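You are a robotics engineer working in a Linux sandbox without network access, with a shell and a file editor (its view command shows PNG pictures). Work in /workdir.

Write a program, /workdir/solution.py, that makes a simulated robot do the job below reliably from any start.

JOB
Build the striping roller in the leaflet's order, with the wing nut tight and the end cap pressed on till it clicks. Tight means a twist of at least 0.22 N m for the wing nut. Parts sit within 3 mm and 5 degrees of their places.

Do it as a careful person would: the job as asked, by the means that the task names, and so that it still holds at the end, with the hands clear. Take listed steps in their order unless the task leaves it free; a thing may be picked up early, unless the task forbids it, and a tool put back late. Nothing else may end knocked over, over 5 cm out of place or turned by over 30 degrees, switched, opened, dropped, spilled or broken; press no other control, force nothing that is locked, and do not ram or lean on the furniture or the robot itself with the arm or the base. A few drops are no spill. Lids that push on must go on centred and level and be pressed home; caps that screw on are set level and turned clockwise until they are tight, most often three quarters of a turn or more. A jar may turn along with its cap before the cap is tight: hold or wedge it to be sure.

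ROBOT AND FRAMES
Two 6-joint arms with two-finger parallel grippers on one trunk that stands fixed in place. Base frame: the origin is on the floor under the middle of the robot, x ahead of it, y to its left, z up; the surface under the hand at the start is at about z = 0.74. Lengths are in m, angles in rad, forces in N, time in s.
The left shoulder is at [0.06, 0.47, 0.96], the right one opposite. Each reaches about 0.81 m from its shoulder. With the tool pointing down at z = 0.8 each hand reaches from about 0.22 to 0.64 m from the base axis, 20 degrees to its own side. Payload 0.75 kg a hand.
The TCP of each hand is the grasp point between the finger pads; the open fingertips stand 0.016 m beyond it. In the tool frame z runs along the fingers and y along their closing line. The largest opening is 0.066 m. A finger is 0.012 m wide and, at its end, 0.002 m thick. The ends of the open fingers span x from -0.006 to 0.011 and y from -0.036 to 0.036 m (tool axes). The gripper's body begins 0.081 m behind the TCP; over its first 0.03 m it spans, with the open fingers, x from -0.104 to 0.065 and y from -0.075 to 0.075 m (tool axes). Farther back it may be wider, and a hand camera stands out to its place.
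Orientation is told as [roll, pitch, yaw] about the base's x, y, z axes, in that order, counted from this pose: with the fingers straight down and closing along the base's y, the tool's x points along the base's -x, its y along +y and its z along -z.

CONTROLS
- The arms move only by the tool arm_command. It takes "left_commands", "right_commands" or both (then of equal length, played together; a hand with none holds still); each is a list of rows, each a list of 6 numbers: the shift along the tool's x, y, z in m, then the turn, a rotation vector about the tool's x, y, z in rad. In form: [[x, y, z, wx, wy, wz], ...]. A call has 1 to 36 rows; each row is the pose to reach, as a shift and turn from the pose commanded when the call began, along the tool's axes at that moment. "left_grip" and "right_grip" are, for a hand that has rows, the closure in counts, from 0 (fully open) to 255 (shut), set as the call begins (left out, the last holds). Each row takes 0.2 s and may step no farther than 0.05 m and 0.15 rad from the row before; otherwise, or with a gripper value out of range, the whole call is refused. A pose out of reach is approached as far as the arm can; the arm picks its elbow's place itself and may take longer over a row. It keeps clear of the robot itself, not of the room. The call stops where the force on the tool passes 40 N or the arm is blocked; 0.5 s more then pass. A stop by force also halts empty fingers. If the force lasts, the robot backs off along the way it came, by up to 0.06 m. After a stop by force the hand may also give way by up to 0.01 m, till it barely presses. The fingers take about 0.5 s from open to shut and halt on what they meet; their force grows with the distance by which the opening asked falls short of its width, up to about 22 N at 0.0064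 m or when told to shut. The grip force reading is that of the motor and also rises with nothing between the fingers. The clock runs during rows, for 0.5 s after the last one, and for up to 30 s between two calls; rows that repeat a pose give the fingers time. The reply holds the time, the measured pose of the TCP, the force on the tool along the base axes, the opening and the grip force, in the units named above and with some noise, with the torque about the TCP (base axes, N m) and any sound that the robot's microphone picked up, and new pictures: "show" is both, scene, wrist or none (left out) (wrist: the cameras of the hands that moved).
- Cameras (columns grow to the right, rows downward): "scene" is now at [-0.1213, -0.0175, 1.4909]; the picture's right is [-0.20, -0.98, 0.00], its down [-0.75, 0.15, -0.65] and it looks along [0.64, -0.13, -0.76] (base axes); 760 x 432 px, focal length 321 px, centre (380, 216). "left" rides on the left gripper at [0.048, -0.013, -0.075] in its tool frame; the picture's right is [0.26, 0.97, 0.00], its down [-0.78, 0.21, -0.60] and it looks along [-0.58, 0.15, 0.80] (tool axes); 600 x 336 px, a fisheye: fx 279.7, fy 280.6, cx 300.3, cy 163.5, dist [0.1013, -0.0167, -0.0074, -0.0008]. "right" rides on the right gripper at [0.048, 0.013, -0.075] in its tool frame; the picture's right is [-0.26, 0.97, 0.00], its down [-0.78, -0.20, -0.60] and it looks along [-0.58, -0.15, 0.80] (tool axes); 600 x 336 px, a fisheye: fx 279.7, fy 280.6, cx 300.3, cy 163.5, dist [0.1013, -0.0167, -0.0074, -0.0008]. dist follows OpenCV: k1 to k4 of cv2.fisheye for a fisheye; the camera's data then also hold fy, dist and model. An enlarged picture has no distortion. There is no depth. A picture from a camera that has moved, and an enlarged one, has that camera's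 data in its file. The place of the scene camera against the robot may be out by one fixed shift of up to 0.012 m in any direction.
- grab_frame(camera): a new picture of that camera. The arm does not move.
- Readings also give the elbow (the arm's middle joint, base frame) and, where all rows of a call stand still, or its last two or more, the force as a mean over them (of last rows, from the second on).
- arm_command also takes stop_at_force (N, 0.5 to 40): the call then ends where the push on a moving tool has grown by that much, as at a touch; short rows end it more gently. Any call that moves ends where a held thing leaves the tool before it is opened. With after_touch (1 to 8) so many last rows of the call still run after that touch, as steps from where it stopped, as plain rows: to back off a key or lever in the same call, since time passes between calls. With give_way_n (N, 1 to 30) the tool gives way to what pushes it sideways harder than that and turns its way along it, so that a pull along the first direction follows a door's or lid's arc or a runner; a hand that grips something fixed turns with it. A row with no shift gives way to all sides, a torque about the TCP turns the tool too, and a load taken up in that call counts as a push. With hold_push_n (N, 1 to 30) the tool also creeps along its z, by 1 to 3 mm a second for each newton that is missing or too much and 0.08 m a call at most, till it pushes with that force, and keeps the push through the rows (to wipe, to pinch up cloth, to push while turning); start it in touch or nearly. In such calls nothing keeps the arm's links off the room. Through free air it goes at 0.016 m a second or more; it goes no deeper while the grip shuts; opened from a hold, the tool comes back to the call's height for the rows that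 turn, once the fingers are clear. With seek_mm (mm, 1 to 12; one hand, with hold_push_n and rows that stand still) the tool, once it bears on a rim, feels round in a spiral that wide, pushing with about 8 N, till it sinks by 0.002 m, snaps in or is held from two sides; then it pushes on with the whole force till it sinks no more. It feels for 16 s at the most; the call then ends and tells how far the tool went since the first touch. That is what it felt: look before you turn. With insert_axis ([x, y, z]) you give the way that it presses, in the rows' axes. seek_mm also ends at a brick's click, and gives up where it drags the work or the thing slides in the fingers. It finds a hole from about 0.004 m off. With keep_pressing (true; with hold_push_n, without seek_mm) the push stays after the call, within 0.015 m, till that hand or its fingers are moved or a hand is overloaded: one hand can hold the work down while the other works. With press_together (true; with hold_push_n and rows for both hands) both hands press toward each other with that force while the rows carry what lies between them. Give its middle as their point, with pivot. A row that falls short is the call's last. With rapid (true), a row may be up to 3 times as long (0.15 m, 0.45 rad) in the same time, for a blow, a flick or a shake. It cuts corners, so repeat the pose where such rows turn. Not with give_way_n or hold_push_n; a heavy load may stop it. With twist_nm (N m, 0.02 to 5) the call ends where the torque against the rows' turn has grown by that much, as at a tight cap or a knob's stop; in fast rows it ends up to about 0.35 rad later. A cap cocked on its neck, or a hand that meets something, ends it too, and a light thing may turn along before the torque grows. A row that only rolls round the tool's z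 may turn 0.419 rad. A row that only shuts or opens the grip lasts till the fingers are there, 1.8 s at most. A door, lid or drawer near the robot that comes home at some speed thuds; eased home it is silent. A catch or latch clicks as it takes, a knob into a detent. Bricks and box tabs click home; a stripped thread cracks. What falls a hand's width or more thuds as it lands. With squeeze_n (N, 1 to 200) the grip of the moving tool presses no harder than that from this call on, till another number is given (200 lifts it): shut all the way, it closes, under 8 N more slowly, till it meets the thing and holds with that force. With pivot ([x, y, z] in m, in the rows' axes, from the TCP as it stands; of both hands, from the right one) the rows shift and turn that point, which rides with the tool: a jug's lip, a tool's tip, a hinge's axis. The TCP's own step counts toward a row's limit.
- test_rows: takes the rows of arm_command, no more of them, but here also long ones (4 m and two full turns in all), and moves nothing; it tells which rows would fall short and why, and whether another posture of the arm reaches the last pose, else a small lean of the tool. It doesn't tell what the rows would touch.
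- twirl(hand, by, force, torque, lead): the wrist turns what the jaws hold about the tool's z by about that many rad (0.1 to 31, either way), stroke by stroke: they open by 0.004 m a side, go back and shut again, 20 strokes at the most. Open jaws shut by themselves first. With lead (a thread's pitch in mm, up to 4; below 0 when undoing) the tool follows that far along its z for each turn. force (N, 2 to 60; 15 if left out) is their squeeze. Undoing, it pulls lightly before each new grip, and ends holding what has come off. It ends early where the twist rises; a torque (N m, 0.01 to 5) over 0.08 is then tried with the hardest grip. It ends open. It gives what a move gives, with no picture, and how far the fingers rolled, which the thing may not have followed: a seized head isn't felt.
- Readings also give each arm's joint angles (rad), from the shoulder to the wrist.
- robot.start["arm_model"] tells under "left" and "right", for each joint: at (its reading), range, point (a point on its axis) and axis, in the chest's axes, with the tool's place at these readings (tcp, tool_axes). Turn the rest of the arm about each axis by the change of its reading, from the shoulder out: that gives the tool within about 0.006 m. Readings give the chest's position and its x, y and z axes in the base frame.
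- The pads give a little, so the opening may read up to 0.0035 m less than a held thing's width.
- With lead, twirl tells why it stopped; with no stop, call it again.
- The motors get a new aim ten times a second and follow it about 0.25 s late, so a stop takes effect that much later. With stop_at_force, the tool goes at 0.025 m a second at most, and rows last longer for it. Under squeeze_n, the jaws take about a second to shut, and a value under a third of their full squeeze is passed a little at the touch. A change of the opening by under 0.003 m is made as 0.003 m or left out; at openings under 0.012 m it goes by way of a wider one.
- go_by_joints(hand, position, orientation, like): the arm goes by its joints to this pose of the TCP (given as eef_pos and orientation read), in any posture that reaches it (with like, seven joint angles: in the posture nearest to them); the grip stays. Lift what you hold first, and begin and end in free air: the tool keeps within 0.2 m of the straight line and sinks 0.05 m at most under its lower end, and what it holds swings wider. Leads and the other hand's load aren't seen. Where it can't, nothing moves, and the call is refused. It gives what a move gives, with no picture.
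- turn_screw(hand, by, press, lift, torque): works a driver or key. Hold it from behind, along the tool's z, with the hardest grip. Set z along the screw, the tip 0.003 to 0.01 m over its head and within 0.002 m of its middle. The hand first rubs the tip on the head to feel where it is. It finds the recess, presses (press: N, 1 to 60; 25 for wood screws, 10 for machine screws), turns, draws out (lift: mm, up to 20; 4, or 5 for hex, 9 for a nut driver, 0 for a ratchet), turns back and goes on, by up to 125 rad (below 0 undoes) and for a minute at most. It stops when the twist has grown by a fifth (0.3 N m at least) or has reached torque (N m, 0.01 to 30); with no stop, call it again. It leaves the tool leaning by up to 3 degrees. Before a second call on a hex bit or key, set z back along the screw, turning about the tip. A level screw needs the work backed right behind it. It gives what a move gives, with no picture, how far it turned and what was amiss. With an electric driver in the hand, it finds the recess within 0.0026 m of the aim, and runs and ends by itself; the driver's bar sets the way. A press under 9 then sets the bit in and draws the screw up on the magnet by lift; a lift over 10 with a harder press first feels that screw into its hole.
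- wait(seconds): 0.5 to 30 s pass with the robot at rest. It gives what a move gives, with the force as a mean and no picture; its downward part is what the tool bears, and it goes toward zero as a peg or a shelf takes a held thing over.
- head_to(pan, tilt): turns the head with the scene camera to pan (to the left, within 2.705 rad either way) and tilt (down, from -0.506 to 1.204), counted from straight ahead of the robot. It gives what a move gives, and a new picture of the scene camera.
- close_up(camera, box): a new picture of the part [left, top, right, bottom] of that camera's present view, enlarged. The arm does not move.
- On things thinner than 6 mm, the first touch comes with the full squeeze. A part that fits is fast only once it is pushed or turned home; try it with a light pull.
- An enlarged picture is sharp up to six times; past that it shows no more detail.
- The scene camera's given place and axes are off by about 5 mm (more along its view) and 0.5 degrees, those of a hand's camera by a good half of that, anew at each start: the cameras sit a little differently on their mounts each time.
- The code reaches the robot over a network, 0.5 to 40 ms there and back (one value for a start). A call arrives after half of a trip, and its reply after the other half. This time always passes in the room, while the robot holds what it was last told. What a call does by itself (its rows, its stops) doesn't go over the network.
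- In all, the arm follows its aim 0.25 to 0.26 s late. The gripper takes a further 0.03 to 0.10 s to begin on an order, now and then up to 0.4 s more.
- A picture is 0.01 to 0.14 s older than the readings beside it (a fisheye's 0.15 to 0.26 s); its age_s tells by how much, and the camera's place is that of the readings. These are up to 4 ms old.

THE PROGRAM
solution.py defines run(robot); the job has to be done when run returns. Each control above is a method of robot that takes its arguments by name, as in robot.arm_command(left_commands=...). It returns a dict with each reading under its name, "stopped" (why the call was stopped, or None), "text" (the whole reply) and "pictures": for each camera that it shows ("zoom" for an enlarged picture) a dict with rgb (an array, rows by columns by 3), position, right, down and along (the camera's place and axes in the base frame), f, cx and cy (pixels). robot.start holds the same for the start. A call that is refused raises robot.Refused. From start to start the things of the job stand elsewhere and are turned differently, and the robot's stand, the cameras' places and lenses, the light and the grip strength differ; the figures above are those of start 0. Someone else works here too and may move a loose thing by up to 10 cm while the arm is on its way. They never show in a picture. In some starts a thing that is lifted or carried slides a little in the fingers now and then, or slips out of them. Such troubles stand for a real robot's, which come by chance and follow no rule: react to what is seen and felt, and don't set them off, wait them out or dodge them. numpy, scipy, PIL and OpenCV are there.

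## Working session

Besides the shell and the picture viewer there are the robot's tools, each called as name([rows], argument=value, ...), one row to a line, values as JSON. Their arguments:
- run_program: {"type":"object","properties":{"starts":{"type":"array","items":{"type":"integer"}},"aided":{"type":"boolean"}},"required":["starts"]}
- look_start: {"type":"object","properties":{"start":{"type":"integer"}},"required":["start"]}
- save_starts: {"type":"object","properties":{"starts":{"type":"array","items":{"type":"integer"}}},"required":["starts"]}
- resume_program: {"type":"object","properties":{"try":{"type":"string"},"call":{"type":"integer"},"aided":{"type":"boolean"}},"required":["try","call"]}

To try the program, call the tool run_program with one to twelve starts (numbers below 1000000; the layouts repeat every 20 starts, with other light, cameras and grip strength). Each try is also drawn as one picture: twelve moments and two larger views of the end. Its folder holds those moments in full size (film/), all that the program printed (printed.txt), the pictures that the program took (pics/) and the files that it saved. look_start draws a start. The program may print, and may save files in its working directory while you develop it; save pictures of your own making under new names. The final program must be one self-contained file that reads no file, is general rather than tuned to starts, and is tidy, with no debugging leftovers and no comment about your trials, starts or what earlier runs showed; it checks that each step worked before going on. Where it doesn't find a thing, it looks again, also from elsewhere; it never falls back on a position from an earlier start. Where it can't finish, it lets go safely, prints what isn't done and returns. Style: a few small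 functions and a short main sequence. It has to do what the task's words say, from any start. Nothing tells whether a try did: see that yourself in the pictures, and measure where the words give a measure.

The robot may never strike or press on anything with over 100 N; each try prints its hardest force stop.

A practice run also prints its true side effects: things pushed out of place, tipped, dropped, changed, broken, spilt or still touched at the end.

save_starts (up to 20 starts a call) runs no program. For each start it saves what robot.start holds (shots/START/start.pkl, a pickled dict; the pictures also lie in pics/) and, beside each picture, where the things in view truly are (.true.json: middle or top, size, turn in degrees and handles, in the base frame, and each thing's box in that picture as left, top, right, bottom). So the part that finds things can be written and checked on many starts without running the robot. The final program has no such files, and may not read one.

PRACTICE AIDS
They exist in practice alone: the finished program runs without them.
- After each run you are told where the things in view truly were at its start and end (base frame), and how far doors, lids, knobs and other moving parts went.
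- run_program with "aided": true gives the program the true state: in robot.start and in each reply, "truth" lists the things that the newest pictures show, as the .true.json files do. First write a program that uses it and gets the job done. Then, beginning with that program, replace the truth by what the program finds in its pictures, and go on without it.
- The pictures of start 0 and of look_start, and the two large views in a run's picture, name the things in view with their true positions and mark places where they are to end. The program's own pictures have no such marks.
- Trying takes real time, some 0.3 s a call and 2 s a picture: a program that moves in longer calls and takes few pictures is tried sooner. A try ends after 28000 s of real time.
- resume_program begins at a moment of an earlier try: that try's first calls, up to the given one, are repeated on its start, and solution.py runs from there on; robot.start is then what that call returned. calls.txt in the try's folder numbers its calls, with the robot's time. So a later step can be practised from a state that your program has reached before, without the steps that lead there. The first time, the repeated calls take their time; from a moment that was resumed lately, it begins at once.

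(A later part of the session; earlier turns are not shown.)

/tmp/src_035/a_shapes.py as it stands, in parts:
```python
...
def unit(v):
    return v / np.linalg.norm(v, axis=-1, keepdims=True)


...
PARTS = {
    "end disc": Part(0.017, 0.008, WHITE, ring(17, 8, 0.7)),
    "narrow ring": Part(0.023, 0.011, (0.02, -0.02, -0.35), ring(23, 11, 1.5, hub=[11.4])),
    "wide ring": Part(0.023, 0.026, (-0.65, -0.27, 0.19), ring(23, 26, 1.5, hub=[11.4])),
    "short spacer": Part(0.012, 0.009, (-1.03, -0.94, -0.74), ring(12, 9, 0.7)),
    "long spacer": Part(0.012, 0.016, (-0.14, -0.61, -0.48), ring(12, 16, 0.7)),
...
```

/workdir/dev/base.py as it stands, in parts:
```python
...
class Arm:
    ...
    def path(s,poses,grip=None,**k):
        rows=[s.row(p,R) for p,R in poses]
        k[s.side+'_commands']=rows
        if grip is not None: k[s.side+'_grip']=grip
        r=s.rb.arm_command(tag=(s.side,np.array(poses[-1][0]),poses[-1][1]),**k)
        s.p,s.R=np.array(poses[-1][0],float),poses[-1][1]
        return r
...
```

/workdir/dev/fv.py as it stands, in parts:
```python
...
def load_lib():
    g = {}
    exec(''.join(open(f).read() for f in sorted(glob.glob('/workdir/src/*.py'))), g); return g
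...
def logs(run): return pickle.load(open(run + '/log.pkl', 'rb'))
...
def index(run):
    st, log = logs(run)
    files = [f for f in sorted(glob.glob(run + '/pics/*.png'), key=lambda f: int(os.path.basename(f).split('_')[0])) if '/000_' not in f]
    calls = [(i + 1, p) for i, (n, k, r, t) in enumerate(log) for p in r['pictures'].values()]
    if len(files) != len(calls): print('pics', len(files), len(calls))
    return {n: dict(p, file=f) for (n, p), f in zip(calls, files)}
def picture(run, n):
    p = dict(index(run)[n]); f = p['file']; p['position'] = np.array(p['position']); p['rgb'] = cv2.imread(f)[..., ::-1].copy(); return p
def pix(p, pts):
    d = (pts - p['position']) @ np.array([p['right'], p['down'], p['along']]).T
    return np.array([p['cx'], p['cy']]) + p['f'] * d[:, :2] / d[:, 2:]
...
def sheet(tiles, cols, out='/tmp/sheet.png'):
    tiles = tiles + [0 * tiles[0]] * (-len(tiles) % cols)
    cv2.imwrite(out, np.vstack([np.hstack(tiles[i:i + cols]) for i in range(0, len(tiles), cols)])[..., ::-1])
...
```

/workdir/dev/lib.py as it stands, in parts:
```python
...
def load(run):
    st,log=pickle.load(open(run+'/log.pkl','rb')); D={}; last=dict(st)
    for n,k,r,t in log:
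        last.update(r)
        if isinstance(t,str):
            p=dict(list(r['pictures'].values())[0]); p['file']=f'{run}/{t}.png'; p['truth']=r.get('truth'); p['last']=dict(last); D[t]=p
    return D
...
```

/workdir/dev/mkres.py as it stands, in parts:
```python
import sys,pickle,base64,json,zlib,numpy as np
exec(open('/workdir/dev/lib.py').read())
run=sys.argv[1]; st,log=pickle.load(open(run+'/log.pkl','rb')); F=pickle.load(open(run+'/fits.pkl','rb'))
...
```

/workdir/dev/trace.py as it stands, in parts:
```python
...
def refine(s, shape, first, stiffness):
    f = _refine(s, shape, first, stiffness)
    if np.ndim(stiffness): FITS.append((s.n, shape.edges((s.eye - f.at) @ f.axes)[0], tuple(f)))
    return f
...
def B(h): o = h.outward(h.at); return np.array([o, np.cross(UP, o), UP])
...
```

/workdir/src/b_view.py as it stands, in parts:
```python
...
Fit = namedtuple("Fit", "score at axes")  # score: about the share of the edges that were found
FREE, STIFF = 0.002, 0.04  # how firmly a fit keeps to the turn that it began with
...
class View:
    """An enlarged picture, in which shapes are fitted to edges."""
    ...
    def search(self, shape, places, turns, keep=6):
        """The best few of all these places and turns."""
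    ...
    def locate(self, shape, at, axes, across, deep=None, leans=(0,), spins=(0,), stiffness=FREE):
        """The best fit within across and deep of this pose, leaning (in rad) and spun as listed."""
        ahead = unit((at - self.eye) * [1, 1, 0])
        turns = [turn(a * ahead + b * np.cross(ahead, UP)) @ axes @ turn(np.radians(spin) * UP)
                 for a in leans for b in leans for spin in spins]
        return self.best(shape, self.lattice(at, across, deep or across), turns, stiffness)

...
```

View /workdir/runs/038_start26/film.png

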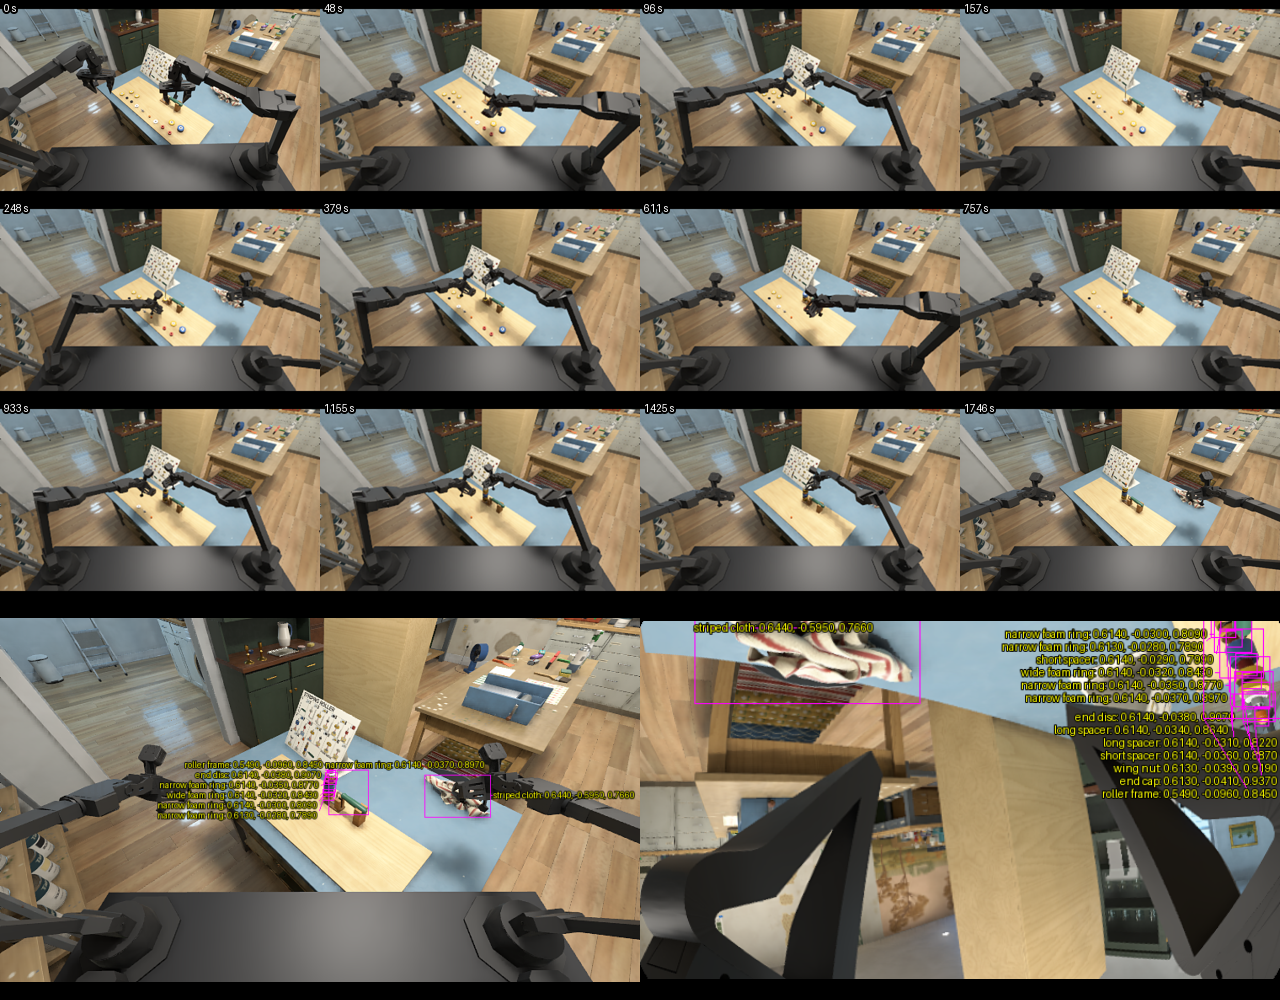

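```bash
cd /workdir; python3 - <<'E'
import pickle,numpy as np
np.set_printoptions(precision=1,suppress=True,linewidth=200)
st,log=pickle.load(open('runs/038_start22/log.pkl','rb'))
for i in range(1323,1338):
    n,k,r,_=log[i]; R=np.array(k['right_commands'])
    print(i+1,1000*R[-1,:3],np.degrees(R[-1,3:]),[l for l in r['text'].split('\n') if not l.startswith(('left_','right_','chest','head','clock'))])
E
for s in 19 24; do echo == $s; grep -n -m1 -B12 -A25 "fell short" runs/038_start$s/log.txt | cut -c1-330; done
```

```text
1324 [23.7  1.2 22.2] [-0.1  1.9  0. ] ["right joints allow a turn about the tool's z of: [2.967, -2.967]"]
1325 [ 0.3 -6.1 -0. ] [0.3 0.  0.4] ["right joints allow a turn about the tool's z of: [2.967, -2.967]"]
1326 [ 0.2 -4.6 -0. ] [0.3 0.  0.3] ["right joints allow a turn about the tool's z of: [2.967, -2.967]"]
1327 [ 0.2 -3.8 -0. ] [0.2 0.  0.2] ["right joints allow a turn about the tool's z of: [2.967, -2.967]"]
1328 [ 0.2 -3.8 -0. ] [0.2 0.  0.2] ["right joints allow a turn about the tool's z of: [2.967, -2.967]"]
1329 [ 0.2 -3.6 -0. ] [0.2 0.  0.2] ["right joints allow a turn about the tool's z of: [2.967, -2.967]"]
1330 [ 0.2 -3.5 -0. ] [0.2 0.  0.2] ["right joints allow a turn about the tool's z of: [2.967, -2.967]"]
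1331 [ 0.2 -3.6 -0. ] [0.2 0.  0.2] ["right joints allow a turn about the tool's z of: [2.967, -2.967]"]
1332 [ 0.2 -3.7 -0. ] [0.2 0.  0.2] ["right joints allow a turn about the tool's z of: [2.967, -2.967]"]
1333 [ 0.2 -3.6 -0. ] [0.2 0.  0.2] ["right joints allow a turn about the tool's z of: [2.967, -2.967]"]
1334 [ 0.2 -3.5 -0. ] [0.2 0.  0.2] ["right joints allow a turn about the tool's z of: [2.967, -2.967]"]
1335 [ 0.2 -3.4 -0. ] [0.2 0.  0.2] ["right joints allow a turn about the tool's z of: [2.967, -2.967]"]
1336 [ 0.2 -3.2 -0. ] [0.2 0.  0.2] ["right joints allow a turn about the tool's z of: [2.967, -2.967]"]
1337 [-0.8 -0.  -0.9] [ 0.  -0.6 -0. ] ["right joints allow a turn about the tool's z of: [2.967, -2.967]"]
1338 [ 7.9 -0.   5.9] [-0.   1.2  0. ] ["right joints allow a turn about the tool's z of: [2.967, -2.967]"]
== 19
71-  #304 t382 check_load f96 [0.82] 0.0442 [-0.1, 0.5, 2.7] ([0.61, -0.035, 0.96], 1, -130.0)
72-  #306 t385 axle_in f97 [0.7] [-0.1, -0.1, 0.1]
73-  #309 t387 gauge f98 [0.81, 0.97, 0.83] e [0.7, -3.5] gap 13.3 lean [-1.1, 0.0] ([0.601, -0.037, 0.946], 1, -129.0)
74-  #323 t403 gauge f101 [0.81, 0.98, 0.78] e [-0.1, -0.2] gap -0.9 lean [-1.6, -0.1] ([0.604, -0.039, 0.932], 2, -129.0)
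75-  #328 t408 gauge f104 [0.8, 0.98, 0.76] e [0.1, -0.0] gap 3.3 lean [-1.3, -0.1] ([0.604, -0.039, 0.936], 1, -129.0)
76-  #331 t410 gauge f107 [0.82, 0.99, 0.78] e [0.7, 0.2] gap -10.3 lean [-0.9, 0.0] ([0.604, -0.04, 0.922], 1, -129.0)
77-  #338 t418 axle_in f111 [0.88] [-3.6, -3.2, -1.6]
78-  #338 t418 depth_on_axle f110 [0.24, 0.88, 0.71] 134.1 135.0 ([0.604, -0.039, 0.797], 0, -146.0)
79-POINT long spacer #338 t418
80-  #341 t425 choose f113 [] long spacer right [ 0.2837 -0.0732] 0.83 room 11.0 10
81-  #344 t430 first_look f113 [0.64] [-10.3, 12.3, -2.2] [-0.0283  0.0118  0.9995]
82-   >> 349 None ["right hand out of reach, approached as far as the arm can: row 1 (row 1: the arm would meet the robot's body; short by 0.009 m and 0.0 rad)"] [-1.4, -2.8, 3.5] [-0.18, 0.07, 0.06]
83:  #349 t435 pick HITCH a move fell short fits 113 [0.64, 0.8, 0.75]
84-  #350 t436 recover f116 [] left
85-  #355 t445 recover f116 [] right
86-  #356 t445 choose f116 [] long spacer right [ 0.2837 -0.0732] 0.83 room 11.0 10
87-  #359 t450 first_look f116 [0.69] [-10.0, 13.8, -3.2] [-0.0264  0.0015  0.9997]
88-   >> 364 None ["right hand out of reach, approached as far as the arm can: row 1 (row 1: the arm would meet the robot's body; short by 0.009 m and 0.0 rad)"] [-2.6, -3.0, 3.3] [-0.18, 0.06, -0.04]
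89-  #364 t455 pick HITCH a move fell short fits 116 [0.69, 0.79, 0.76]
90-  #365 t456 recover f119 [] left
91-  #370 t465 recover f119 [] right
92-  #371 t465 choose f119 [] long spacer right [ 0.2837 -0.0732] 0.83 room 11.0 10
93-  #374 t470 first_look f119 [0.65] [-9.2, 12.2, -3.1] [-0.0309  0.0094  0.9995]
94-   >> 379 None ["right hand out of reach, approached as far as the arm can: row 1 (row 1: the arm would meet the robot's body; short by 0.009 m and 0.0 rad)"] [-0.4, -3.2, 3.4] [-0.17, 0.09, 0.06]
95-  #379 t475 pick HITCH a move fell short fits 119 [0.65, 0.8, 0.76]
96-  #380 t476 recover f122 [] left
97-  #385 t485 recover f122 [] right
98-  #386 t485 choose f122 [] long spacer right [ 0.2837 -0.0732] 0.83 room 11.0 10
99-  #389 t490 first_look f122 [0.67] [-10.0, 14.0, -3.4] [-0.029   0.0025  0.9996]
100-   >> 394 None ["right hand out of reach, approached as far as the arm can: row 1 (row 1: the arm would meet the robot's body; short by 0.01 m and 0.0 rad)"] [-1.9, -3.5, 3.2] [-0.16, 0.06, -0.06]
101-  #394 t495 pick HITCH a move fell short fits 122 [0.67, 0.8, 0.77]
102-  #395 t496 recover f125 [] left
103-  #400 t505 recover f125 [] right
104-  #401 t505 choose f125 [] long spacer right [ 0.2837 -0.0732] 0.82 room 11.0 10
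105-  #404 t510 first_look f125 [0.65] [-10.0, 12.9, -2.4] [-0.0297  0.0072  0.9995]
106-   >> 409 None ["right hand out of reach, approached as far as the arm can: row 1 (row 1: the arm would meet the robot's body; short by 0.008 m and 0.0 rad)"] [-0.4, -2.4, 3.3] [-0.16, 0.06, 0.08]
107-  #409 t515 pick HITCH a move fell short fits 125 [0.65, 0.8, 0.76]
108-  #410 t516 recover f128 [] left
== 24
72-  #301 t386 check_load f96 [0.82] 0.0441 [-0.1, 0.0, 1.1] ([0.609, -0.032, 0.955], 2, -177.0)
73-  #303 t389 axle_in f97 [0.62] [-0.1, 0.1, -0.6]
74-  #306 t391 gauge f98 [0.82, 0.97, 0.82] e [1.3, -1.9] gap 13.0 lean [1.2, 0.2] ([0.602, -0.038, 0.945], 1, -176.0)
75-  #314 t398 gauge f101 [0.82, 0.97, 0.77] e [0.5, 1.1] gap 1.6 lean [0.6, -0.2] ([0.605, -0.04, 0.933], 1, -176.0)
76-  #324 t410 gauge f104 [0.81, 0.98, 0.79] e [-0.5, 0.0] gap -7.2 lean [0.8, 0.1] ([0.605, -0.039, 0.925], 1, -177.0)
77-   >> 326 None ['heard: thud'] [1.1, 1.8, 1.5] [-0.02, 0.15, 0.03]
78-  #331 t418 axle_in f108 [0.79] [0.5, -0.6, 1.8]
79-  #331 t418 depth_on_axle f107 [0.19, 0.79, 0.65] 135.0 135.0 ([0.604, -0.04, 0.797], 0, -147.0)
80-POINT long spacer #331 t418
81-  #334 t425 choose f110 [] long spacer right [ 0.2955 -0.0692] 0.85 room 14.3 10
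82-  #337 t430 first_look f110 [0.74] [-24.1, 8.1, -15.3] [-0.0536  0.0747  0.9958]
83-   >> 340 None ["right hand out of reach, approached as far as the arm can: row 1 (row 1: the arm would meet the robot's body; short by 0.011 m and 0.017 rad)"] [-2.4, -3.5, 2.4] [0.13, -0.05, -0.06]
84:  #340 t434 pick HITCH a move fell short fits 110 [0.74, 0.8]
85-  #341 t435 recover f112 [] left
86-  #346 t444 recover f112 [] right
87-  #347 t444 choose f112 [] long spacer right [ 0.2955 -0.0692] 0.85 room 14.3 10
88-  #350 t449 first_look f112 [0.73] [-24.4, 8.3, -15.0] [-0.0535  0.0748  0.9958]
89-   >> 353 None ["right hand out of reach, approached as far as the arm can: row 1 (row 1: the arm would meet the robot's body; short by 0.012 m and 0.017 rad)"] [-1.7, -4.9, 1.6] [0.17, -0.12, 0.08]
90-  #353 t452 pick HITCH a move fell short fits 112 [0.73, 0.79]
91-  #354 t453 recover f114 [] left
92-  #359 t462 recover f114 [] right
93-  #360 t462 choose f114 [] long spacer right [ 0.2955 -0.0692] 0.85 room 14.3 10
94-  #363 t468 first_look f114 [0.72] [-24.2, 8.7, -15.1] [-0.0537  0.0741  0.9958]
95-   >> 366 None ["right hand out of reach, approached as far as the arm can: row 1 (row 1: the arm would meet the robot's body; short by 0.012 m and 0.017 rad)"] [-2.6, -4.5, 1.8] [0.17, -0.06, -0.06]
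96-  #366 t471 pick HITCH a move fell short fits 114 [0.72, 0.79]
97-  #367 t472 recover f116 [] left
98-  #372 t481 recover f116 [] right
99-  #373 t481 choose f116 [] long spacer right [ 0.2955 -0.0692] 0.85 room 14.3 10
100-  #376 t486 first_look f116 [0.73] [-23.7, 8.6, -14.9] [-0.0551  0.0745  0.9957]
101-   >> 379 None ["right hand out of reach, approached as far as the arm can: row 1 (row 1: the arm would meet the robot's body; short by 0.012 m and 0.017 rad)"] [-1.3, -3.8, 2.2] [0.15, -0.08, 0.06]
102-  #379 t489 pick HITCH a move fell short fits 116 [0.73, 0.8]
103-  #380 t490 recover f118 [] left
104-  #385 t499 recover f118 [] right
105-  #386 t499 choose f118 [] long spacer right [ 0.2955 -0.0692] 0.85 room 14.3 10
106-  #389 t505 first_look f118 [0.67] [-24.6, 7.8, -15.2] [-0.0534  0.0821  0.9952]
107-   >> 392 None ["right hand out of reach, approached as far as the arm can: row 1 (row 1: the arm would meet the robot's body; short by 0.013 m and 0.017 rad)"] [-2.2, -4.7, 2.3] [0.15, -0.07, 0.01]
108-  #392 t508 pick HITCH a move fell short fits 118 [0.67, 0.79]
109-  #393 t509 recover f120 [] left
```

```bash
cd /workdir; cat > /tmp/lat.py <<'E'
import pickle,sys,numpy as np
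np.set_printoptions(precision=1,suppress=True,linewidth=200)
st,log=pickle.load(open('runs/'+sys.argv[1]+'/log.pkl','rb')); p0=None
for i in range(int(sys.argv[2])-1,int(sys.argv[3])):
    n,k,r,_=log[i]
    if 'right_commands' not in k: print(i+1,n); continue
    R=np.array(k['right_commands']); p=np.array(r['right_eef_pos']); o=p[:2]-[.06,-.47]; o/=np.linalg.norm(o); B=np.array([[*o,0],[-o[1],o[0],0],[0,0,1]])
    p0=p if p0 is None else p0
    print(i+1,len(R),'cmd y %.1f'%(1000*R[-1,1]),'pos',1000*B@(p-p0),'F',B@r['right_contact_force'],r['clock'],np.degrees(r['right_joint angles'])[[0,4,6]])
E
python3 /tmp/lat.py 038_start19 310 323; python3 /tmp/lat.py 038_start24 307 324;  python3 /tmp/lat.py 038_start22 1281 1313; python3 /tmp/lat.py 038_start29 1690 1708
```

```text
310 6 cmd y 2.4 pos [0. 0. 0.] F [-0.3 -0.2  1.8] 388.6 [39.4  0.  -5.4]
311 6 cmd y -0.1 pos [-1.5  0.2  0.1] F [-4.5  0.3  1.3] 390.4 [39.4  0.  -5.4]
312 6 cmd y -0.1 pos [ 0.2 -0.3 -0.2] F [-3.2  0.3  1.3] 392.1 [39.4 -0.2 -5.4]
313 6 cmd y -0.1 pos [-0.4 -1.2 -0.5] F [1.  0.2 1.3] 393.9 [39.3  0.  -5.6]
314 6 cmd y -0.1 pos [-0.9 -1.1  1.6] F [3.7 0.7 2.9] 395.6 [39.3  0.1 -5.6]
315 6 cmd y -0.0 pos [ 0.2 -1.8  4.2] F [0.7 0.6 3.2] 397.3 [39.3 -0.3 -5.5]
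316 6 cmd y 0.1 pos [-0.2  0.5  2.7] F [1.8 0.2 3. ] 399.1 [39.6 -0.4 -5. ]
317 1 cmd y -4.5 pos [-0.1 -2.3 -0.7] F [-8.7 -0.2  0. ] 399.8 [39.2  0.  -5.6]
318 1 cmd y -1.2 pos [-0.1 -3.4 -1.4] F [-5.9  0.4  0.2] 400.5 [39.1  0.1 -5.8]
319 1 cmd y -0.5 pos [-0.1 -4.8 -3. ] F [-8.9 -0.1  0.2] 401.3 [39.   0.2 -5.8]
320 1 cmd y 2.1 pos [-0. -5. -3.] F [-3.  -0.4  1.2] 402.0 [39.1 -0.3 -5.1]
321 1 cmd y 0.4 pos [-0.1 -4.1 -3. ] F [-5.5  0.5 -0.3] 402.7 [39.1  0.2 -5.7]
322 close_up
323 close_up
307 6 cmd y 5.2 pos [0. 0. 0.] F [0.4 0.5 2.6] 392.6 [ 39.4   0.1 -12.3]
308 6 cmd y -0.2 pos [-0.5  0.8 -0.7] F [-11.6   0.7   0.5] 394.4 [ 39.5  -0.1 -12.3]
309 6 cmd y -0.3 pos [0.7 1.2 1.9] F [1.6 1.4 2.3] 396.2 [ 39.5   0.  -12.2]
310 1 cmd y -4.3 pos [ 0.6 -0.1  0.1] F [ 2.9 -0.6  2.8] 396.9 [ 39.5  -0.5 -11.6]
311 1 cmd y -1.9 pos [ 0.6 -1.   0.1] F [0.3 1.  2.4] 397.6 [ 39.4  -0.6 -11.6]
312 1 cmd y -1.4 pos [ 0.4 -3.  -0.1] F [0.4 0.2 2.7] 398.4 [ 39.3  -0.5 -11.9]
313 close_up
314 close_up
315 6 cmd y 0.6 pos [ 0.  -4.4 -0.6] F [-11.   -0.5   1. ] 400.5 [ 39.1  -0.4 -11.7]
316 6 cmd y -0.2 pos [ 0.2 -4.2  0.9] F [1.  1.2 1.9] 402.2 [ 39.1  -0.2 -11.9]
317 6 cmd y -0.1 pos [ 0.2 -3.7 -0.6] F [ 2.8 -0.4  3.3] 404.0 [ 39.1   0.1 -12.2]
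318 6 cmd y -0.2 pos [ 1.2 -3.6  1.1] F [1.5 0.7 2.6] 405.7 [ 39.1   0.1 -12.2]
319 1 cmd y 2.9 pos [ 0.3 -3.8  0. ] F [-5.  -0.4  1.8] 406.5 [ 39.1   0.1 -12.2]
320 1 cmd y 1.3 pos [ 0.2 -3.9 -0.2] F [-5.1 -0.6  0.9] 407.2 [ 39.1   0.  -12. ]
321 1 cmd y 1.4 pos [ 0.1 -1.3 -0.9] F [-9.5  0.  -0.5] 408.0 [ 39.4  -0.2 -11.7]
322 5 cmd y 0.6 pos [ 1.3 -1.3 -8.7] F [-12.4   0.3  -1.6] 409.5 [ 39.4  -0.3 -11.7]
323 close_up
324 close_up
1281 6 cmd y 1.2 pos [0. 0. 0.] F [5.7 0.1 4.5] 1682.5 [38.7 -0.2 -2.7]
1282 6 cmd y -0.0 pos [-0.8  0.8 -0.2] F [4.2 0.2 2.9] 1684.2 [38.7  0.1 -3.3]
1283 6 cmd y -0.1 pos [-0.9  0.8 -0.2] F [-13.8   0.3  -1.2] 1685.9 [38.7  0.1 -3.3]
1284 6 cmd y -0.1 pos [-1.   1.1  2.1] F [-11.9  -0.4  -1.1] 1687.7 [38.7  0.1 -3.3]
1285 6 cmd y 0.0 pos [-0.3  0.9  0.4] F [-11.8   0.6  -0.9] 1689.4 [38.7  0.1 -3.3]
1286 6 cmd y -0.2 pos [ 1.   0.7 10.8] F [0.2 0.1 2.4] 1691.1 [38.7  0.1 -3.2]
1287 6 cmd y 0.3 pos [1.  1.1 3. ] F [ 0.6 -0.4  1.2] 1692.8 [38.7  0.1 -3.3]
1288 6 cmd y 0.0 pos [-0.4  0.8  2.3] F [ 2.6 -0.8  1.4] 1694.5 [38.7  0.1 -3.3]
1289 1 cmd y -4.6 pos [-0.8  0.5  1.1] F [-7.5 -0.   0.2] 1695.2 [38.7 -0.1 -2.9]
1290 1 cmd y -2.8 pos [-1.1 -4.3  0.4] F [-3.   0.1  0.5] 1696.0 [38.3  0.  -2.9]
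1291 close_up
1292 close_up
1293 6 cmd y 0.0 pos [ 1.3 -3.7  0.3] F [3.5 0.4 3.1] 1697.9 [38.3  0.2 -3. ]
1294 6 cmd y -0.1 pos [ 1.7 -4.4  4.1] F [ 3.2 -0.3  3.1] 1699.6 [38.3  0.  -3. ]
1295 1 cmd y -0.8 pos [ 1.2 -4.4  1.9] F [ 4.1 -0.2  3. ] 1700.3 [38.3  0.  -3. ]
1296 1 cmd y -0.8 pos [ 0.9 -4.3  1.1] F [-7.2  0.9  0.3] 1701.0 [38.3  0.  -3. ]
1297 1 cmd y -0.8 pos [ 0.9 -4.5  1. ] F [-1.6  0.   1.4] 1701.7 [38.3  0.  -3.1]
1298 1 cmd y -0.7 pos [ 0.9 -5.4  0.8] F [-2.8  0.7  1.6] 1702.5 [38.2  0.1 -3. ]
1299 close_up
1300 close_up
1301 6 cmd y 0.1 pos [ 0.7 -6.1 -0.1] F [-6.4 -0.2  1.5] 1704.4 [38.1  0.2 -3. ]
1302 6 cmd y -0.0 pos [ 0.7 -7.5  2. ] F [-1.9 -0.3  1.9] 1706.1 [38.   0.1 -2.8]
1303 1 cmd y 4.2 pos [ 0.6 -7.6  0.2] F [-5.6 -0.6  1. ] 1706.8 [38.1 -0.1 -2.5]
1304 1 cmd y 2.6 pos [ 0.7 -6.   0.1] F [-3.5  0.2  4.1] 1707.5 [38.2 -0.2 -2.5]
1305 1 cmd y 1.6 pos [ 0.5 -1.1 -0.4] F [-3.8  0.9  0.8] 1708.2 [38.6 -0.3 -2.4]
1306 1 cmd y -3.0 pos [ 0.2 -0.8 -0.4] F [-12.3   0.2  -0.1] 1708.9 [38.6  0.2 -3. ]
1307 1 cmd y -1.6 pos [ 0.2 -2.  -0.4] F [-10.8  -0.2   0.4] 1709.7 [38.5 -0.2 -2.7]
1308 1 cmd y -0.8 pos [ 0.2 -2.2 -0.4] F [-10.3   0.    0.2] 1710.4 [38.5 -0.3 -2.7]
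1309 1 cmd y -0.7 pos [ 0.2 -2.3 -0.4] F [-10.4  -0.1   0. ] 1711.1 [38.5 -0.3 -2.7]
1310 1 cmd y -0.6 pos [ 0.4 -3.  -0.4] F [-2.4  0.5  1.7] 1711.8 [38.5 -0.3 -2.7]
1311 5 cmd y 0.4 pos [ 0.6 -3.8 -7.9] F [0.5 0.3 4.1] 1713.3 [38.3  0.4 -3.2]
1312 close_up
1313 close_up
1690 4 cmd y 0.0 pos [0. 0. 0.] F [ 7.7  0.1 -2.5] 2282.9 [37.8 -0.3  2.8]
1691 5 cmd y -1.1 pos [-0.1 -2.2 -9.4] F [ 5.  -0.3  3.9] 2284.4 [37.6 -0.2  2.7]
1692 6 cmd y 0.0 pos [ -1.7  -3.6 -11.7] F [-3.7 -0.8  1.4] 2286.2 [37.5 -0.2  2.6]
1693 6 cmd y 0.1 pos [-1.7 -3.  -9.2] F [ 3.5 -0.3  2.8] 2287.9 [37.5 -0.2  2.6]
1694 1 cmd y 6.1 pos [-1.8 -2.9 -9.4] F [ 3.8 -0.6  4.5] 2288.6 [37.5 -0.1  2.6]
1695 1 cmd y 4.4 pos [-1.7 -2.7 -9.4] F [-5.7 -2.4  2.7] 2289.3 [37.5 -0.1  2.2]
1696 1 cmd y 4.3 pos [-1.7 -2.5 -9.4] F [-0.9 -1.3  3.2] 2290.0 [37.6 -0.4  2.5]
1697 1 cmd y 4.2 pos [-1.7 -2.4 -9.5] F [-1.9 -2.2  3.8] 2290.7 [37.7 -0.7  2.7]
1698 1 cmd y 4.1 pos [-1.7 -2.  -9.5] F [-6.  -3.4  3.9] 2291.4 [37.6 -0.2  2. ]
1699 1 cmd y 3.9 pos [-1.6 -2.1 -9.5] F [ 1.7 -3.8  3.6] 2292.2 [37.6 -0.3  2.5]
1700 1 cmd y 4.0 pos [-1.6 -1.9 -9.4] F [ 0.3 -4.9  5.1] 2292.9 [37.7 -0.5  2.4]
1701 1 cmd y 3.8 pos [-1.7 -1.4 -9.4] F [-6.6 -5.4  3.5] 2293.6 [37.8 -0.8  2.6]
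1702 1 cmd y 3.5 pos [-1.7 -1.1 -9.3] F [-5.3 -4.9  2.4] 2294.3 [37.8 -0.6  2. ]
1703 1 cmd y 3.3 pos [-1.1 -0.8 -9. ] F [-9.6 -5.4  1.2] 2295.0 [37.8 -0.6  2.3]
1704 1 cmd y 3.2 pos [-1.3 -0.2 -8.4] F [-0.7 -5.8  3.9] 2295.7 [37.9 -0.8  2.4]
1705 1 cmd y 2.8 pos [-1.1  0.4 -8.3] F [-0.2 -6.6  3.3] 2296.4 [37.9 -0.8  2.1]
1706 3 cmd y 0.0 pos [ 0.7 47.2 -9.2] F [4.2 0.  1.7] 2297.6 [41.6  0.4  1.9]
1707 4 cmd y -0.1 pos [ -1.8  45.8 -15.7] F [ 1.7 -0.5  3.2] 2298.9 [41.5  0.4  1.9]
1708 4 cmd y -0.1 pos [ -4.3  45.8 -27.4] F [ 1.9 -0.5  3.2] 2300.2 [41.5  0.4  2. ]
```

```bash
cd /workdir; grep -n -m1 -B22 -A22 "stopped" runs/038_start28/log.txt | cut -c1-250; python3 - <<'E'
import pickle
st,log=pickle.load(open('runs/038_start28/log.pkl','rb'))
seen={}
print([(t['name'],t['centre'][:2]) for t in st['truth'] if 'short' in t['name']])
for i,(n,k,r,_) in enumerate(log):
    if k.get('camera')=='scene': print(i+1,[t['centre'] for t in r['truth'] if 'short' in t['name']])
E
```

```text
131-  #517 t644 first_look f184 [0.77] [27.7, -18.5, -4.3] [0.0158 0.0138 0.9998]
132-  #530 t656 check_load f189 [0.75] 0.0449 [-0.9, -0.1, 0.9] ([0.462, -0.038, 0.807], 1, -160.0)
133-  #530 t656 pick f184  [0.83, 0.77, 0.76, 0.77, 0.76, 0.75, 0.75]
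134-  #533 t660 check_load f190 [0.78] 0.0449 [-0.6, 0.0, 0.7] ([0.609, -0.033, 0.964], 2, -171.0)
135-  #535 t664 axle_in f191 [0.72] [-0.0, -0.1, 0.3]
136-  #538 t665 gauge f192 [0.8, 0.75, 0.79] e [-0.3, 2.1] gap 14.1 lean [0.7, -0.4] ([0.606, -0.04, 0.947], 1, -172.0)
137-  #545 t673 gauge f195 [0.79, 0.88, 0.75] e [-0.7, 1.2] gap 1.7 lean [0.5, -0.4] ([0.604, -0.038, 0.935], 1, -172.0)
138-  #550 t678 gauge f198 [0.79, 0.82, 0.74] e [-1.6, -2.9] gap -0.2 lean [1.5, -0.1] ([0.604, -0.036, 0.933], 2, -171.0)
139-  #558 t685 gauge f201 [0.79, 0.89, 0.71] e [0.6, 1.1] gap 0.8 lean [0.3, -0.4] ([0.605, -0.04, 0.934], 0, -172.0)
140-  #569 t696 gauge f204 [0.79, 0.88, 0.74] e [0.0, 0.9] gap 1.6 lean [0.5, -0.5] ([0.605, -0.04, 0.935], 1, -172.0)
141-  #580 t709 gauge f207 [0.78, 0.91, 0.78] e [-1.6, -0.0] gap -6.8 lean [0.6, -0.1] ([0.605, -0.038, 0.926], 1, -172.0)
142-  #587 t717 axle_in f211 [0.79] [3.5, 4.2, 0.1]
143-  #587 t717 depth_on_axle f210 [0.34, 0.79, 0.7] 67.2 66.0 ([0.605, -0.038, 0.866], 0, -166.0)
144-POINT short spacer #587 t717
145-  #590 t724 choose f213 [] short spacer left [0.6215 0.2723] 0.91 room 52.4 6
146-  #593 t728 first_look f213 [0.69] [12.4, -0.6, 3.2] [ 0.0045 -0.0015  1.    ]
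147-  #604 t739 check_load f217 [0.8] 0.0215 [0.5, -0.1, 2.4] ([0.635, 0.273, 0.805], 0, -134.0)
148-  #604 t739 pick f213  [0.79, 0.7, 0.69, 0.73, 0.73, 0.73, 0.8]
149-  #604 t739 free_spot f218 [] [ 0.446 -0.036] [50.8, 31.8]
150-  #616 t756 put f218 [] [2.2, -3.8, 0.2]
151-  #619 t762 choose f218 [] short spacer right [ 0.4506 -0.0417] 0.9 room 24.9 6
152-  #622 t767 first_look f218 [0.63] [22.9, -21.1, -1.6] [0.0427 0.0216 0.9989]
153:   >> 625 stopped in row 4 (right hand): the force on the tool passed its limit at 46 N (the readings are from after the stop); the commanded pose is now the measured one ['stops so far: 1, the hardest at 46 N', 'stopped in row 4 (right hand): th
154-  #625 t770 pick HITCH stopped in row 4 (right hand): the force on the tool passed its limit at 46 N (the readings are from after the stop); the commanded pose is now the measured one fits 218 [0.63, 0.71]
155-   >> 626 None ['stops so far: 1, the hardest at 46 N'] [-4.7, -3.3, 3.6] [-0.15, -0.39, -0.54]
156-  #626 t772 recover f220 [] left
157-   >> 627 None ['stops so far: 1, the hardest at 46 N'] [-4.0, -3.1, 2.8] [-0.04, -0.3, -0.46]
158-   >> 628 None ['stops so far: 1, the hardest at 46 N'] [4.7, 4.8, -4.2] [0.17, -0.1, -0.02]
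159-   >> 629 None ['stops so far: 1, the hardest at 46 N'] [4.8, 4.9, -4.0] [0.05, 0.02, -0.05]
160-   >> 630 None ['stops so far: 1, the hardest at 46 N'] [1.5, 1.5, -5.4] [0.12, -0.16, 0.03]
161-   >> 631 None ['stops so far: 1, the hardest at 46 N'] [5.7, 0.8, -0.8] [0.03, -0.22, 0.0]
162-  #631 t780 recover f220 [] right
163-  #632 t780 choose f220 [] short spacer right [ 0.4506 -0.0417] 0.9 room 24.9 6
164-   >> 633 None ['stops so far: 1, the hardest at 46 N'] [-4.2, -6.4, 0.1] [0.19, -0.13, 0.01]
165-   >> 634 None ['stops so far: 1, the hardest at 46 N'] [0.8, 0.6, 3.2] [-0.15, 0.12, 0.03]
166-  #635 t785 first_look f220 [0.62] [24.1, -20.8, -1.1] [0.0406 0.0165 0.999 ]
167-   >> 636 None ['stops so far: 1, the hardest at 46 N'] [-5.8, -4.7, 2.8] [0.16, -0.11, -0.04]
168-   >> 638 stopped in row 4 (right hand): the force on the tool passed its limit at 43 N (the readings are from after the stop); the commanded pose is now the measured one ['stops so far: 2, the hardest at 46 N', 'stopped in row 4 (right hand): th
169-  #638 t789 pick HITCH stopped in row 4 (right hand): the force on the tool passed its limit at 43 N (the readings are from after the stop); the commanded pose is now the measured one fits 220 [0.62, 0.7]
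170-   >> 639 None ['stops so far: 2, the hardest at 46 N'] [-3.5, -3.3, 1.9] [-0.06, -0.42, -0.57]
171-  #639 t790 recover f222 [] left
172-   >> 640 None ['stops so far: 2, the hardest at 46 N'] [-3.6, -1.8, 2.3] [-0.06, -0.37, -0.5]
173-   >> 641 None ['stops so far: 2, the hardest at 46 N'] [5.4, 5.6, -5.7] [0.18, -0.16, -0.01]
174-   >> 642 None ['stops so far: 2, the hardest at 46 N'] [4.9, 3.9, -4.9] [0.13, -0.04, -0.06]
175-   >> 643 None ['stops so far: 2, the hardest at 46 N'] [2.9, 2.2, -2.0] [-0.18, 0.14, 0.02]
[('short spacer', [0.59, 0.23]), ('short spacer', [0.636, 0.276])]
4 [[0.59, 0.23, 0.756], [0.636, 0.276, 0.756]]
26 [[0.59, 0.23, 0.756], [0.636, 0.276, 0.756]]
74 [[0.59, 0.23, 0.756], [0.636, 0.276, 0.756]]
103 [[0.59, 0.23, 0.756], [0.636, 0.276, 0.756]]
187 [[0.59, 0.23, 0.756], [0.636, 0.276, 0.756]]
214 [[0.477, -0.013, 0.756], [0.636, 0.276, 0.756]]
257 [[0.605, -0.039, 0.788], [0.636, 0.276, 0.756]]
284 [[0.604, -0.039, 0.787], [0.636, 0.276, 0.756]]
328 [[0.605, -0.039, 0.787], [0.636, 0.276, 0.756]]
371 [[0.605, -0.039, 0.787], [0.636, 0.276, 0.756]]
439 [[0.605, -0.039, 0.787], [0.636, 0.276, 0.756]]
485 [[0.604, -0.039, 0.787], [0.636, 0.276, 0.756]]
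514 [[0.604, -0.038, 0.787], [0.636, 0.276, 0.756]]
590 [[0.604, -0.039, 0.787], [0.636, 0.276, 0.756]]
619 [[0.604, -0.039, 0.787], [0.464, -0.039, 0.756]]
632 [[0.604, -0.038, 0.787], [0.464, -0.039, 0.756]]
645 [[0.604, -0.038, 0.787], [0.464, -0.039, 0.756]]
658 [[0.604, -0.038, 0.787], [0.464, -0.039, 0.756]]
671 [[0.605, -0.038, 0.787], [0.464, -0.039, 0.756]]
684 [[0.605, -0.038, 0.787], [0.464, -0.039, 0.756]]
702 [[0.605, -0.038, 0.787], [0.464, -0.039, 0.756]]
715 [[0.605, -0.038, 0.787], [0.464, -0.039, 0.756]]
```

```bash
cd /workdir; grep -n "depth_on_axle\|POINT\|HITCH" runs/038_start21/log.txt | cut -c1-200 | head -24; echo; sed -n '/POINT wing nut/,$p' runs/038_start23/log.txt | cut -c1-220 | head -40
```

```text
7:POINT end disc #28 t48
19:  #86 t105 depth_on_axle f26 [0.37, 0.76, 0.63] 162.8 163.0 ([0.605, -0.039, 0.768], 0, -167.0)
20:POINT narrow ring #86 t105
38:  #172 t214 depth_on_axle f53 [0.32, 0.8, 0.33] None 155.0 ([0.604, -0.038, 0.777], 0, 165.0)
55:  #249 t313 depth_on_axle f77 [0.32, 0.78, 0.68] 144.4 155.0 ([0.604, -0.039, 0.788], 0, -136.0)
56:POINT short spacer #249 t313
74:  #338 t420 depth_on_axle f104 [0.4, 0.78, 0.52] 135.5 144.0 ([0.605, -0.039, 0.798], 0, -142.0)
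75:POINT narrow ring #338 t420
93:  #422 t522 depth_on_axle f131 [0.32, 0.79, 0.66] 124.1 135.0 ([0.604, -0.039, 0.808], 0, -166.0)
94:POINT long spacer #422 t522
106:  #481 t589 depth_on_axle f153 [0.38, 0.77, 0.6] 115.0 124.0 ([0.604, -0.039, 0.822], 0, -155.0)
107:POINT wide ring #481 t589
120:  #540 t655 depth_on_axle f179 [0.29, 0.75, 0.66] 97.6 108.0 ([0.604, -0.039, 0.843], 0, -166.0)
121:POINT long spacer #540 t655
135:  #615 t736 depth_on_axle f207 [0.34, 0.78, 0.63] 71.2 82.0 ([0.605, -0.039, 0.863], 0, -157.0)
136:POINT narrow ring #615 t736
153:  #689 t829 depth_on_axle f231 [0.73, 0.64, 0.67] 57.3 66.0 ([0.604, -0.039, 0.877], 0, 171.0)
154:POINT short spacer #689 t829
174:  #803 t961 depth_on_axle f268 [0.56] 45.2 55.0 ([0.605, -0.039, 0.887], 0, 172.0)
176:  #811 t977 depth_on_axle f269 [0.58] 46.8 55.0 ([0.604, -0.038, 0.887], 0, 167.0)
177:POINT narrow ring #811 t977
178:  #822 t991 choose HITCH no narrow ring was seen within reach fits 270 []
181:  #832 t1000 choose HITCH no narrow ring was seen within reach fits 270 []
184:  #842 t1008 choose HITCH no narrow ring was seen within reach fits 270 []

POINT wing nut #909 t1114
  #920 t1129 choose f300 [] wing nut left [0.4936 0.115 ] 0.36 room 28.0 10
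  #923 t1135 first_look f300 [0.79] [-7.6, 19.9, 0.3] [ 0.012  -0.0562  0.9983]
  #933 t1150 check_load f304 [0.61] 0.0169 [0.0, -3.6, 1.5] ([0.488, 0.127, 0.812], 10, -136.0)
  #933 t1150 pick f300  [0.72, 0.53, 0.79, 0.68, 0.71, 0.72, 0.61]
  #933 t1150 free_spot f305 [] [0.386 0.   ] [28.1, 61.6]
  #944 t1170 put f305 [] [2.7, -5.2, 3.8]
  #954 t1183 choose HITCH no wing nut was seen within reach fits 305 []
  #955 t1185 recover f305 [] left
  #956 t1186 recover f305 [] right
  #964 t1192 choose HITCH no wing nut was seen within reach fits 305 []
  #965 t1194 recover f305 [] left
  #966 t1195 recover f305 [] right
  #974 t1201 choose HITCH no wing nut was seen within reach fits 305 []
  #975 t1203 recover f305 [] left
  #976 t1204 recover f305 [] right
  #984 t1210 choose HITCH no wing nut was seen within reach fits 305 []
  #985 t1212 recover f305 [] left
  #986 t1214 recover f305 [] right
  #994 t1220 choose HITCH no wing nut was seen within reach fits 305 []
  #995 t1221 recover f305 [] left
  #996 t1223 recover f305 [] right
  #1004 t1229 choose HITCH no wing nut was seen within reach fits 305 []
  #1005 t1230 recover f305 [] left
  #1006 t1232 recover f305 [] right
  #1014 t1238 choose HITCH no wing nut was seen within reach fits 305 []
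  #1015 t1239 recover f305 [] left
  #1016 t1241 recover f305 [] right
  #1024 t1247 choose HITCH no wing nut was seen within reach fits 305 []
  #1025 t1248 recover f305 [] left
  #1026 t1250 recover f305 [] right
  #1027 t1251 recover f305 [] left
  #1028 t1252 recover f305 [] right
```

```bash
cd /workdir; python3 - <<'E'
import sys; sys.path.insert(0,'/workdir/dev')
from fv import *
F=pickle.load(open('runs/038_start21/fits.pkl','rb'))
T=[]
def full(run,n,label,fit=None,size=460):
    p=picture(run,n); im=p['rgb'].copy()
    if fit is not None:
        for f in fit:
            for q in pix(p,f[2][1]+f[1]@f[2][2].T): cv2.circle(im,(int(q[0]),int(q[1])),1,(255,0,255),-1)
    s=size/max(im.shape[:2]); im=cv2.resize(im,None,fx=s,fy=s,interpolation=cv2.INTER_AREA); o=np.zeros((size,size,3),np.uint8); o[:im.shape[0],:im.shape[1]]=im
    cv2.putText(o,label,(3,14),0,0.5,(255,255,0),1); return o
for i in (55,79,28): T.append(full('runs/038_start21',F[i][0],f'21 f{i} {F[i][2][0]:.2f}',[F[i-1],F[i]]))
I=index('runs/038_start23'); ns=[n for n in I if 909<n<956 and logs('runs/038_start23')[1][n-1][0]=='close_up' and logs('runs/038_start23')[1][n-1][1]['camera']=='scene']
print(ns)
for n in (ns[0],ns[4],ns[5]): T.append(full('runs/038_start23',n,f'23 #{n}'))
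sheet(T,3)
E
```

```text
[914, 916, 918, 920, 948, 950, 952, 954]
```

View /tmp/sheet.png

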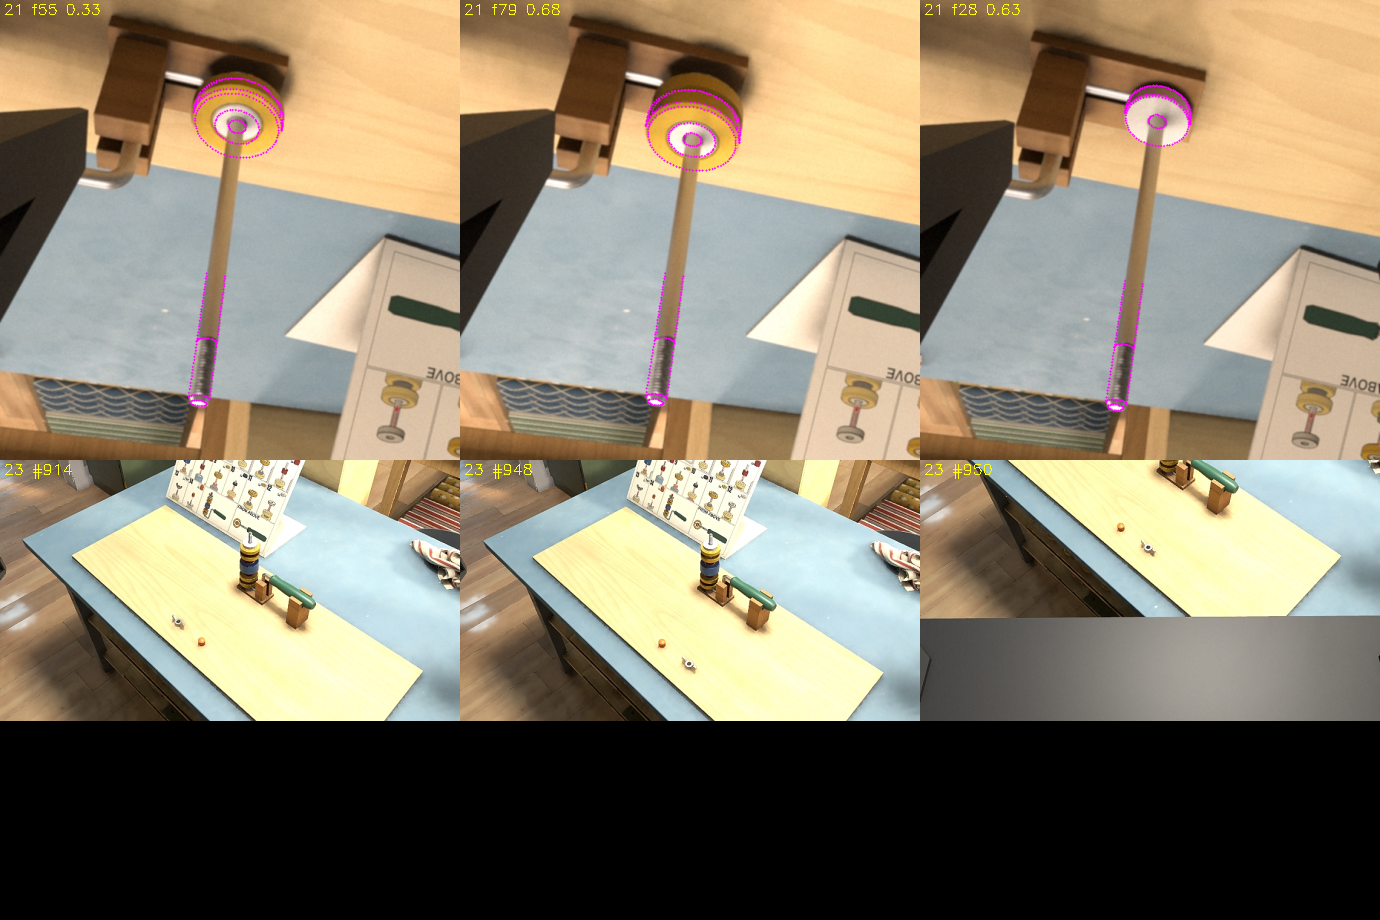

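```bash
cd /workdir; cat > /tmp/d1.py <<'E'
import sys; sys.path.insert(0,'/workdir/dev')
from fv import *
globals().update(load_lib()); np.set_printoptions(precision=3,suppress=True,linewidth=200)
run='runs/038_start21'; F=pickle.load(open(run+'/fits.pkl','rb'))
for i in (55,79):
    view=View(picture(run,F[i][0])); axle=Fit(*F[i-1][2]); part=PARTS['narrow ring']
    up=axle.axes[:,2]; side=unit(np.cross(up,axle.at-view.eye))
    print(view.sharp.shape,view.focal,np.linalg.norm(axle.at-view.eye))
    for dz in (0,0.005):
      places=np.array([axle.at-d*up+a*side for a in np.arange(-0.005,0.0051,0.001) for d in np.arange(0,0.163+2*dz,0.001)])
      for f in view.search(part.shape,places,[axle.axes]):
        r=view.refine(part.shape,f,STIFF); print(round(f.score,2),1000*(axle.at-f.at)@up,1000*(f.at-axle.at)@side,'->',round(r.score,2),1000*(r.at-axle.at)@np.c_[side,np.cross(up,side),up])
      print()
    f=Fit(*F[i][2]); r=view.locate(part.shape,f.at,f.axes,0.008,0.012,stiffness=STIFF); print('free',r.score,1000*(r.at-axle.at)@np.c_[side,np.cross(up,side),up])
E
python3 /tmp/d1.py
```

```text
(600, 600, 3) 779.0 0.2349853801547188
0.52 161.9999999999999 3.151272541223425e-14 -> 0.33 [   0.053   -3.553 -167.217]
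0.41 157.99999999999994 1.000000000000028 -> 0.31 [   0.519    2.431 -156.449]
0.36 154.99999999999997 -0.9999999999999831 -> 0.32 [  -0.322    2.441 -152.548]
0.34 158.99999999999986 -2.99999999999998 -> 0.23 [  -2.206   -2.78  -161.928]
0.33 161.9999999999999 4.0000000000000195 -> 0.18 [   4.05    -4.84  -167.464]
0.31 158.00000000000003 5.000000000000021 -> 0.22 [   4.867    0.355 -156.552]

0.79 166.99999999999994 1.6491557320721945e-14 -> 0.66 [  -0.034   11.835 -153.769]
0.57 169.99999999999991 1.9999999999999585 -> 0.44 [   0.543    7.848 -158.239]
0.55 169.99999999999983 -2.0000000000000338 -> 0.35 [  -1.092    4.001 -162.816]
0.53 163.99999999999997 1.9999999999999942 -> 0.47 [   0.735    4.287 -161.676]
0.53 163.99999999999986 -2.0000000000000013 -> 0.45 [  -1.131    1.393 -164.739]
0.5 160.9999999999999 -2.3495413744247978e-14 -> 0.25 [  -0.049   -5.658 -167.242]

free 0.6570330145246374 [   0.033   12.064 -153.549]
(600, 600, 3) 774.9 0.2358358229216402
0.75 154.9999999999999 -1.0000000000000584 -> 0.68 [  -0.891   10.781 -143.107]
0.57 156.9999999999999 1.9999999999999971 -> 0.31 [   0.715    5.106 -150.052]
0.53 151.99999999999974 1.0000000000000215 -> 0.51 [   0.044    3.57  -150.696]
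0.53 158.99999999999983 -1.0000000000000606 -> 0.37 [  -0.622   12.049 -144.468]
0.51 151.99999999999986 -3.000000000000031 -> 0.47 [  -1.868    2.157 -151.894]
0.49 156.99999999999983 -3.999999999999981 -> 0.32 [  -3.004    4.135 -151.43 ]

0.75 154.9999999999999 -1.0000000000000584 -> 0.68 [  -0.891   10.781 -143.107]
0.57 168.9999999999999 1.972085889149436e-15 -> 0.37 [   0.384    0.589 -168.95 ]
0.56 157.99999999999977 1.0000000000000535 -> 0.34 [   0.753   11.234 -144.817]
0.52 151.99999999999974 1.0000000000000215 -> 0.51 [   0.044    3.57  -150.696]
0.52 157.99999999999986 -3.0000000000000004 -> 0.31 [  -2.121   -0.792 -158.469]
0.51 165.99999999999974 -1.9999999999999798 -> 0.3 [  -1.839   -1.607 -167.826]

free 0.6898587243760639 [  -0.88    11.371 -142.593]
```

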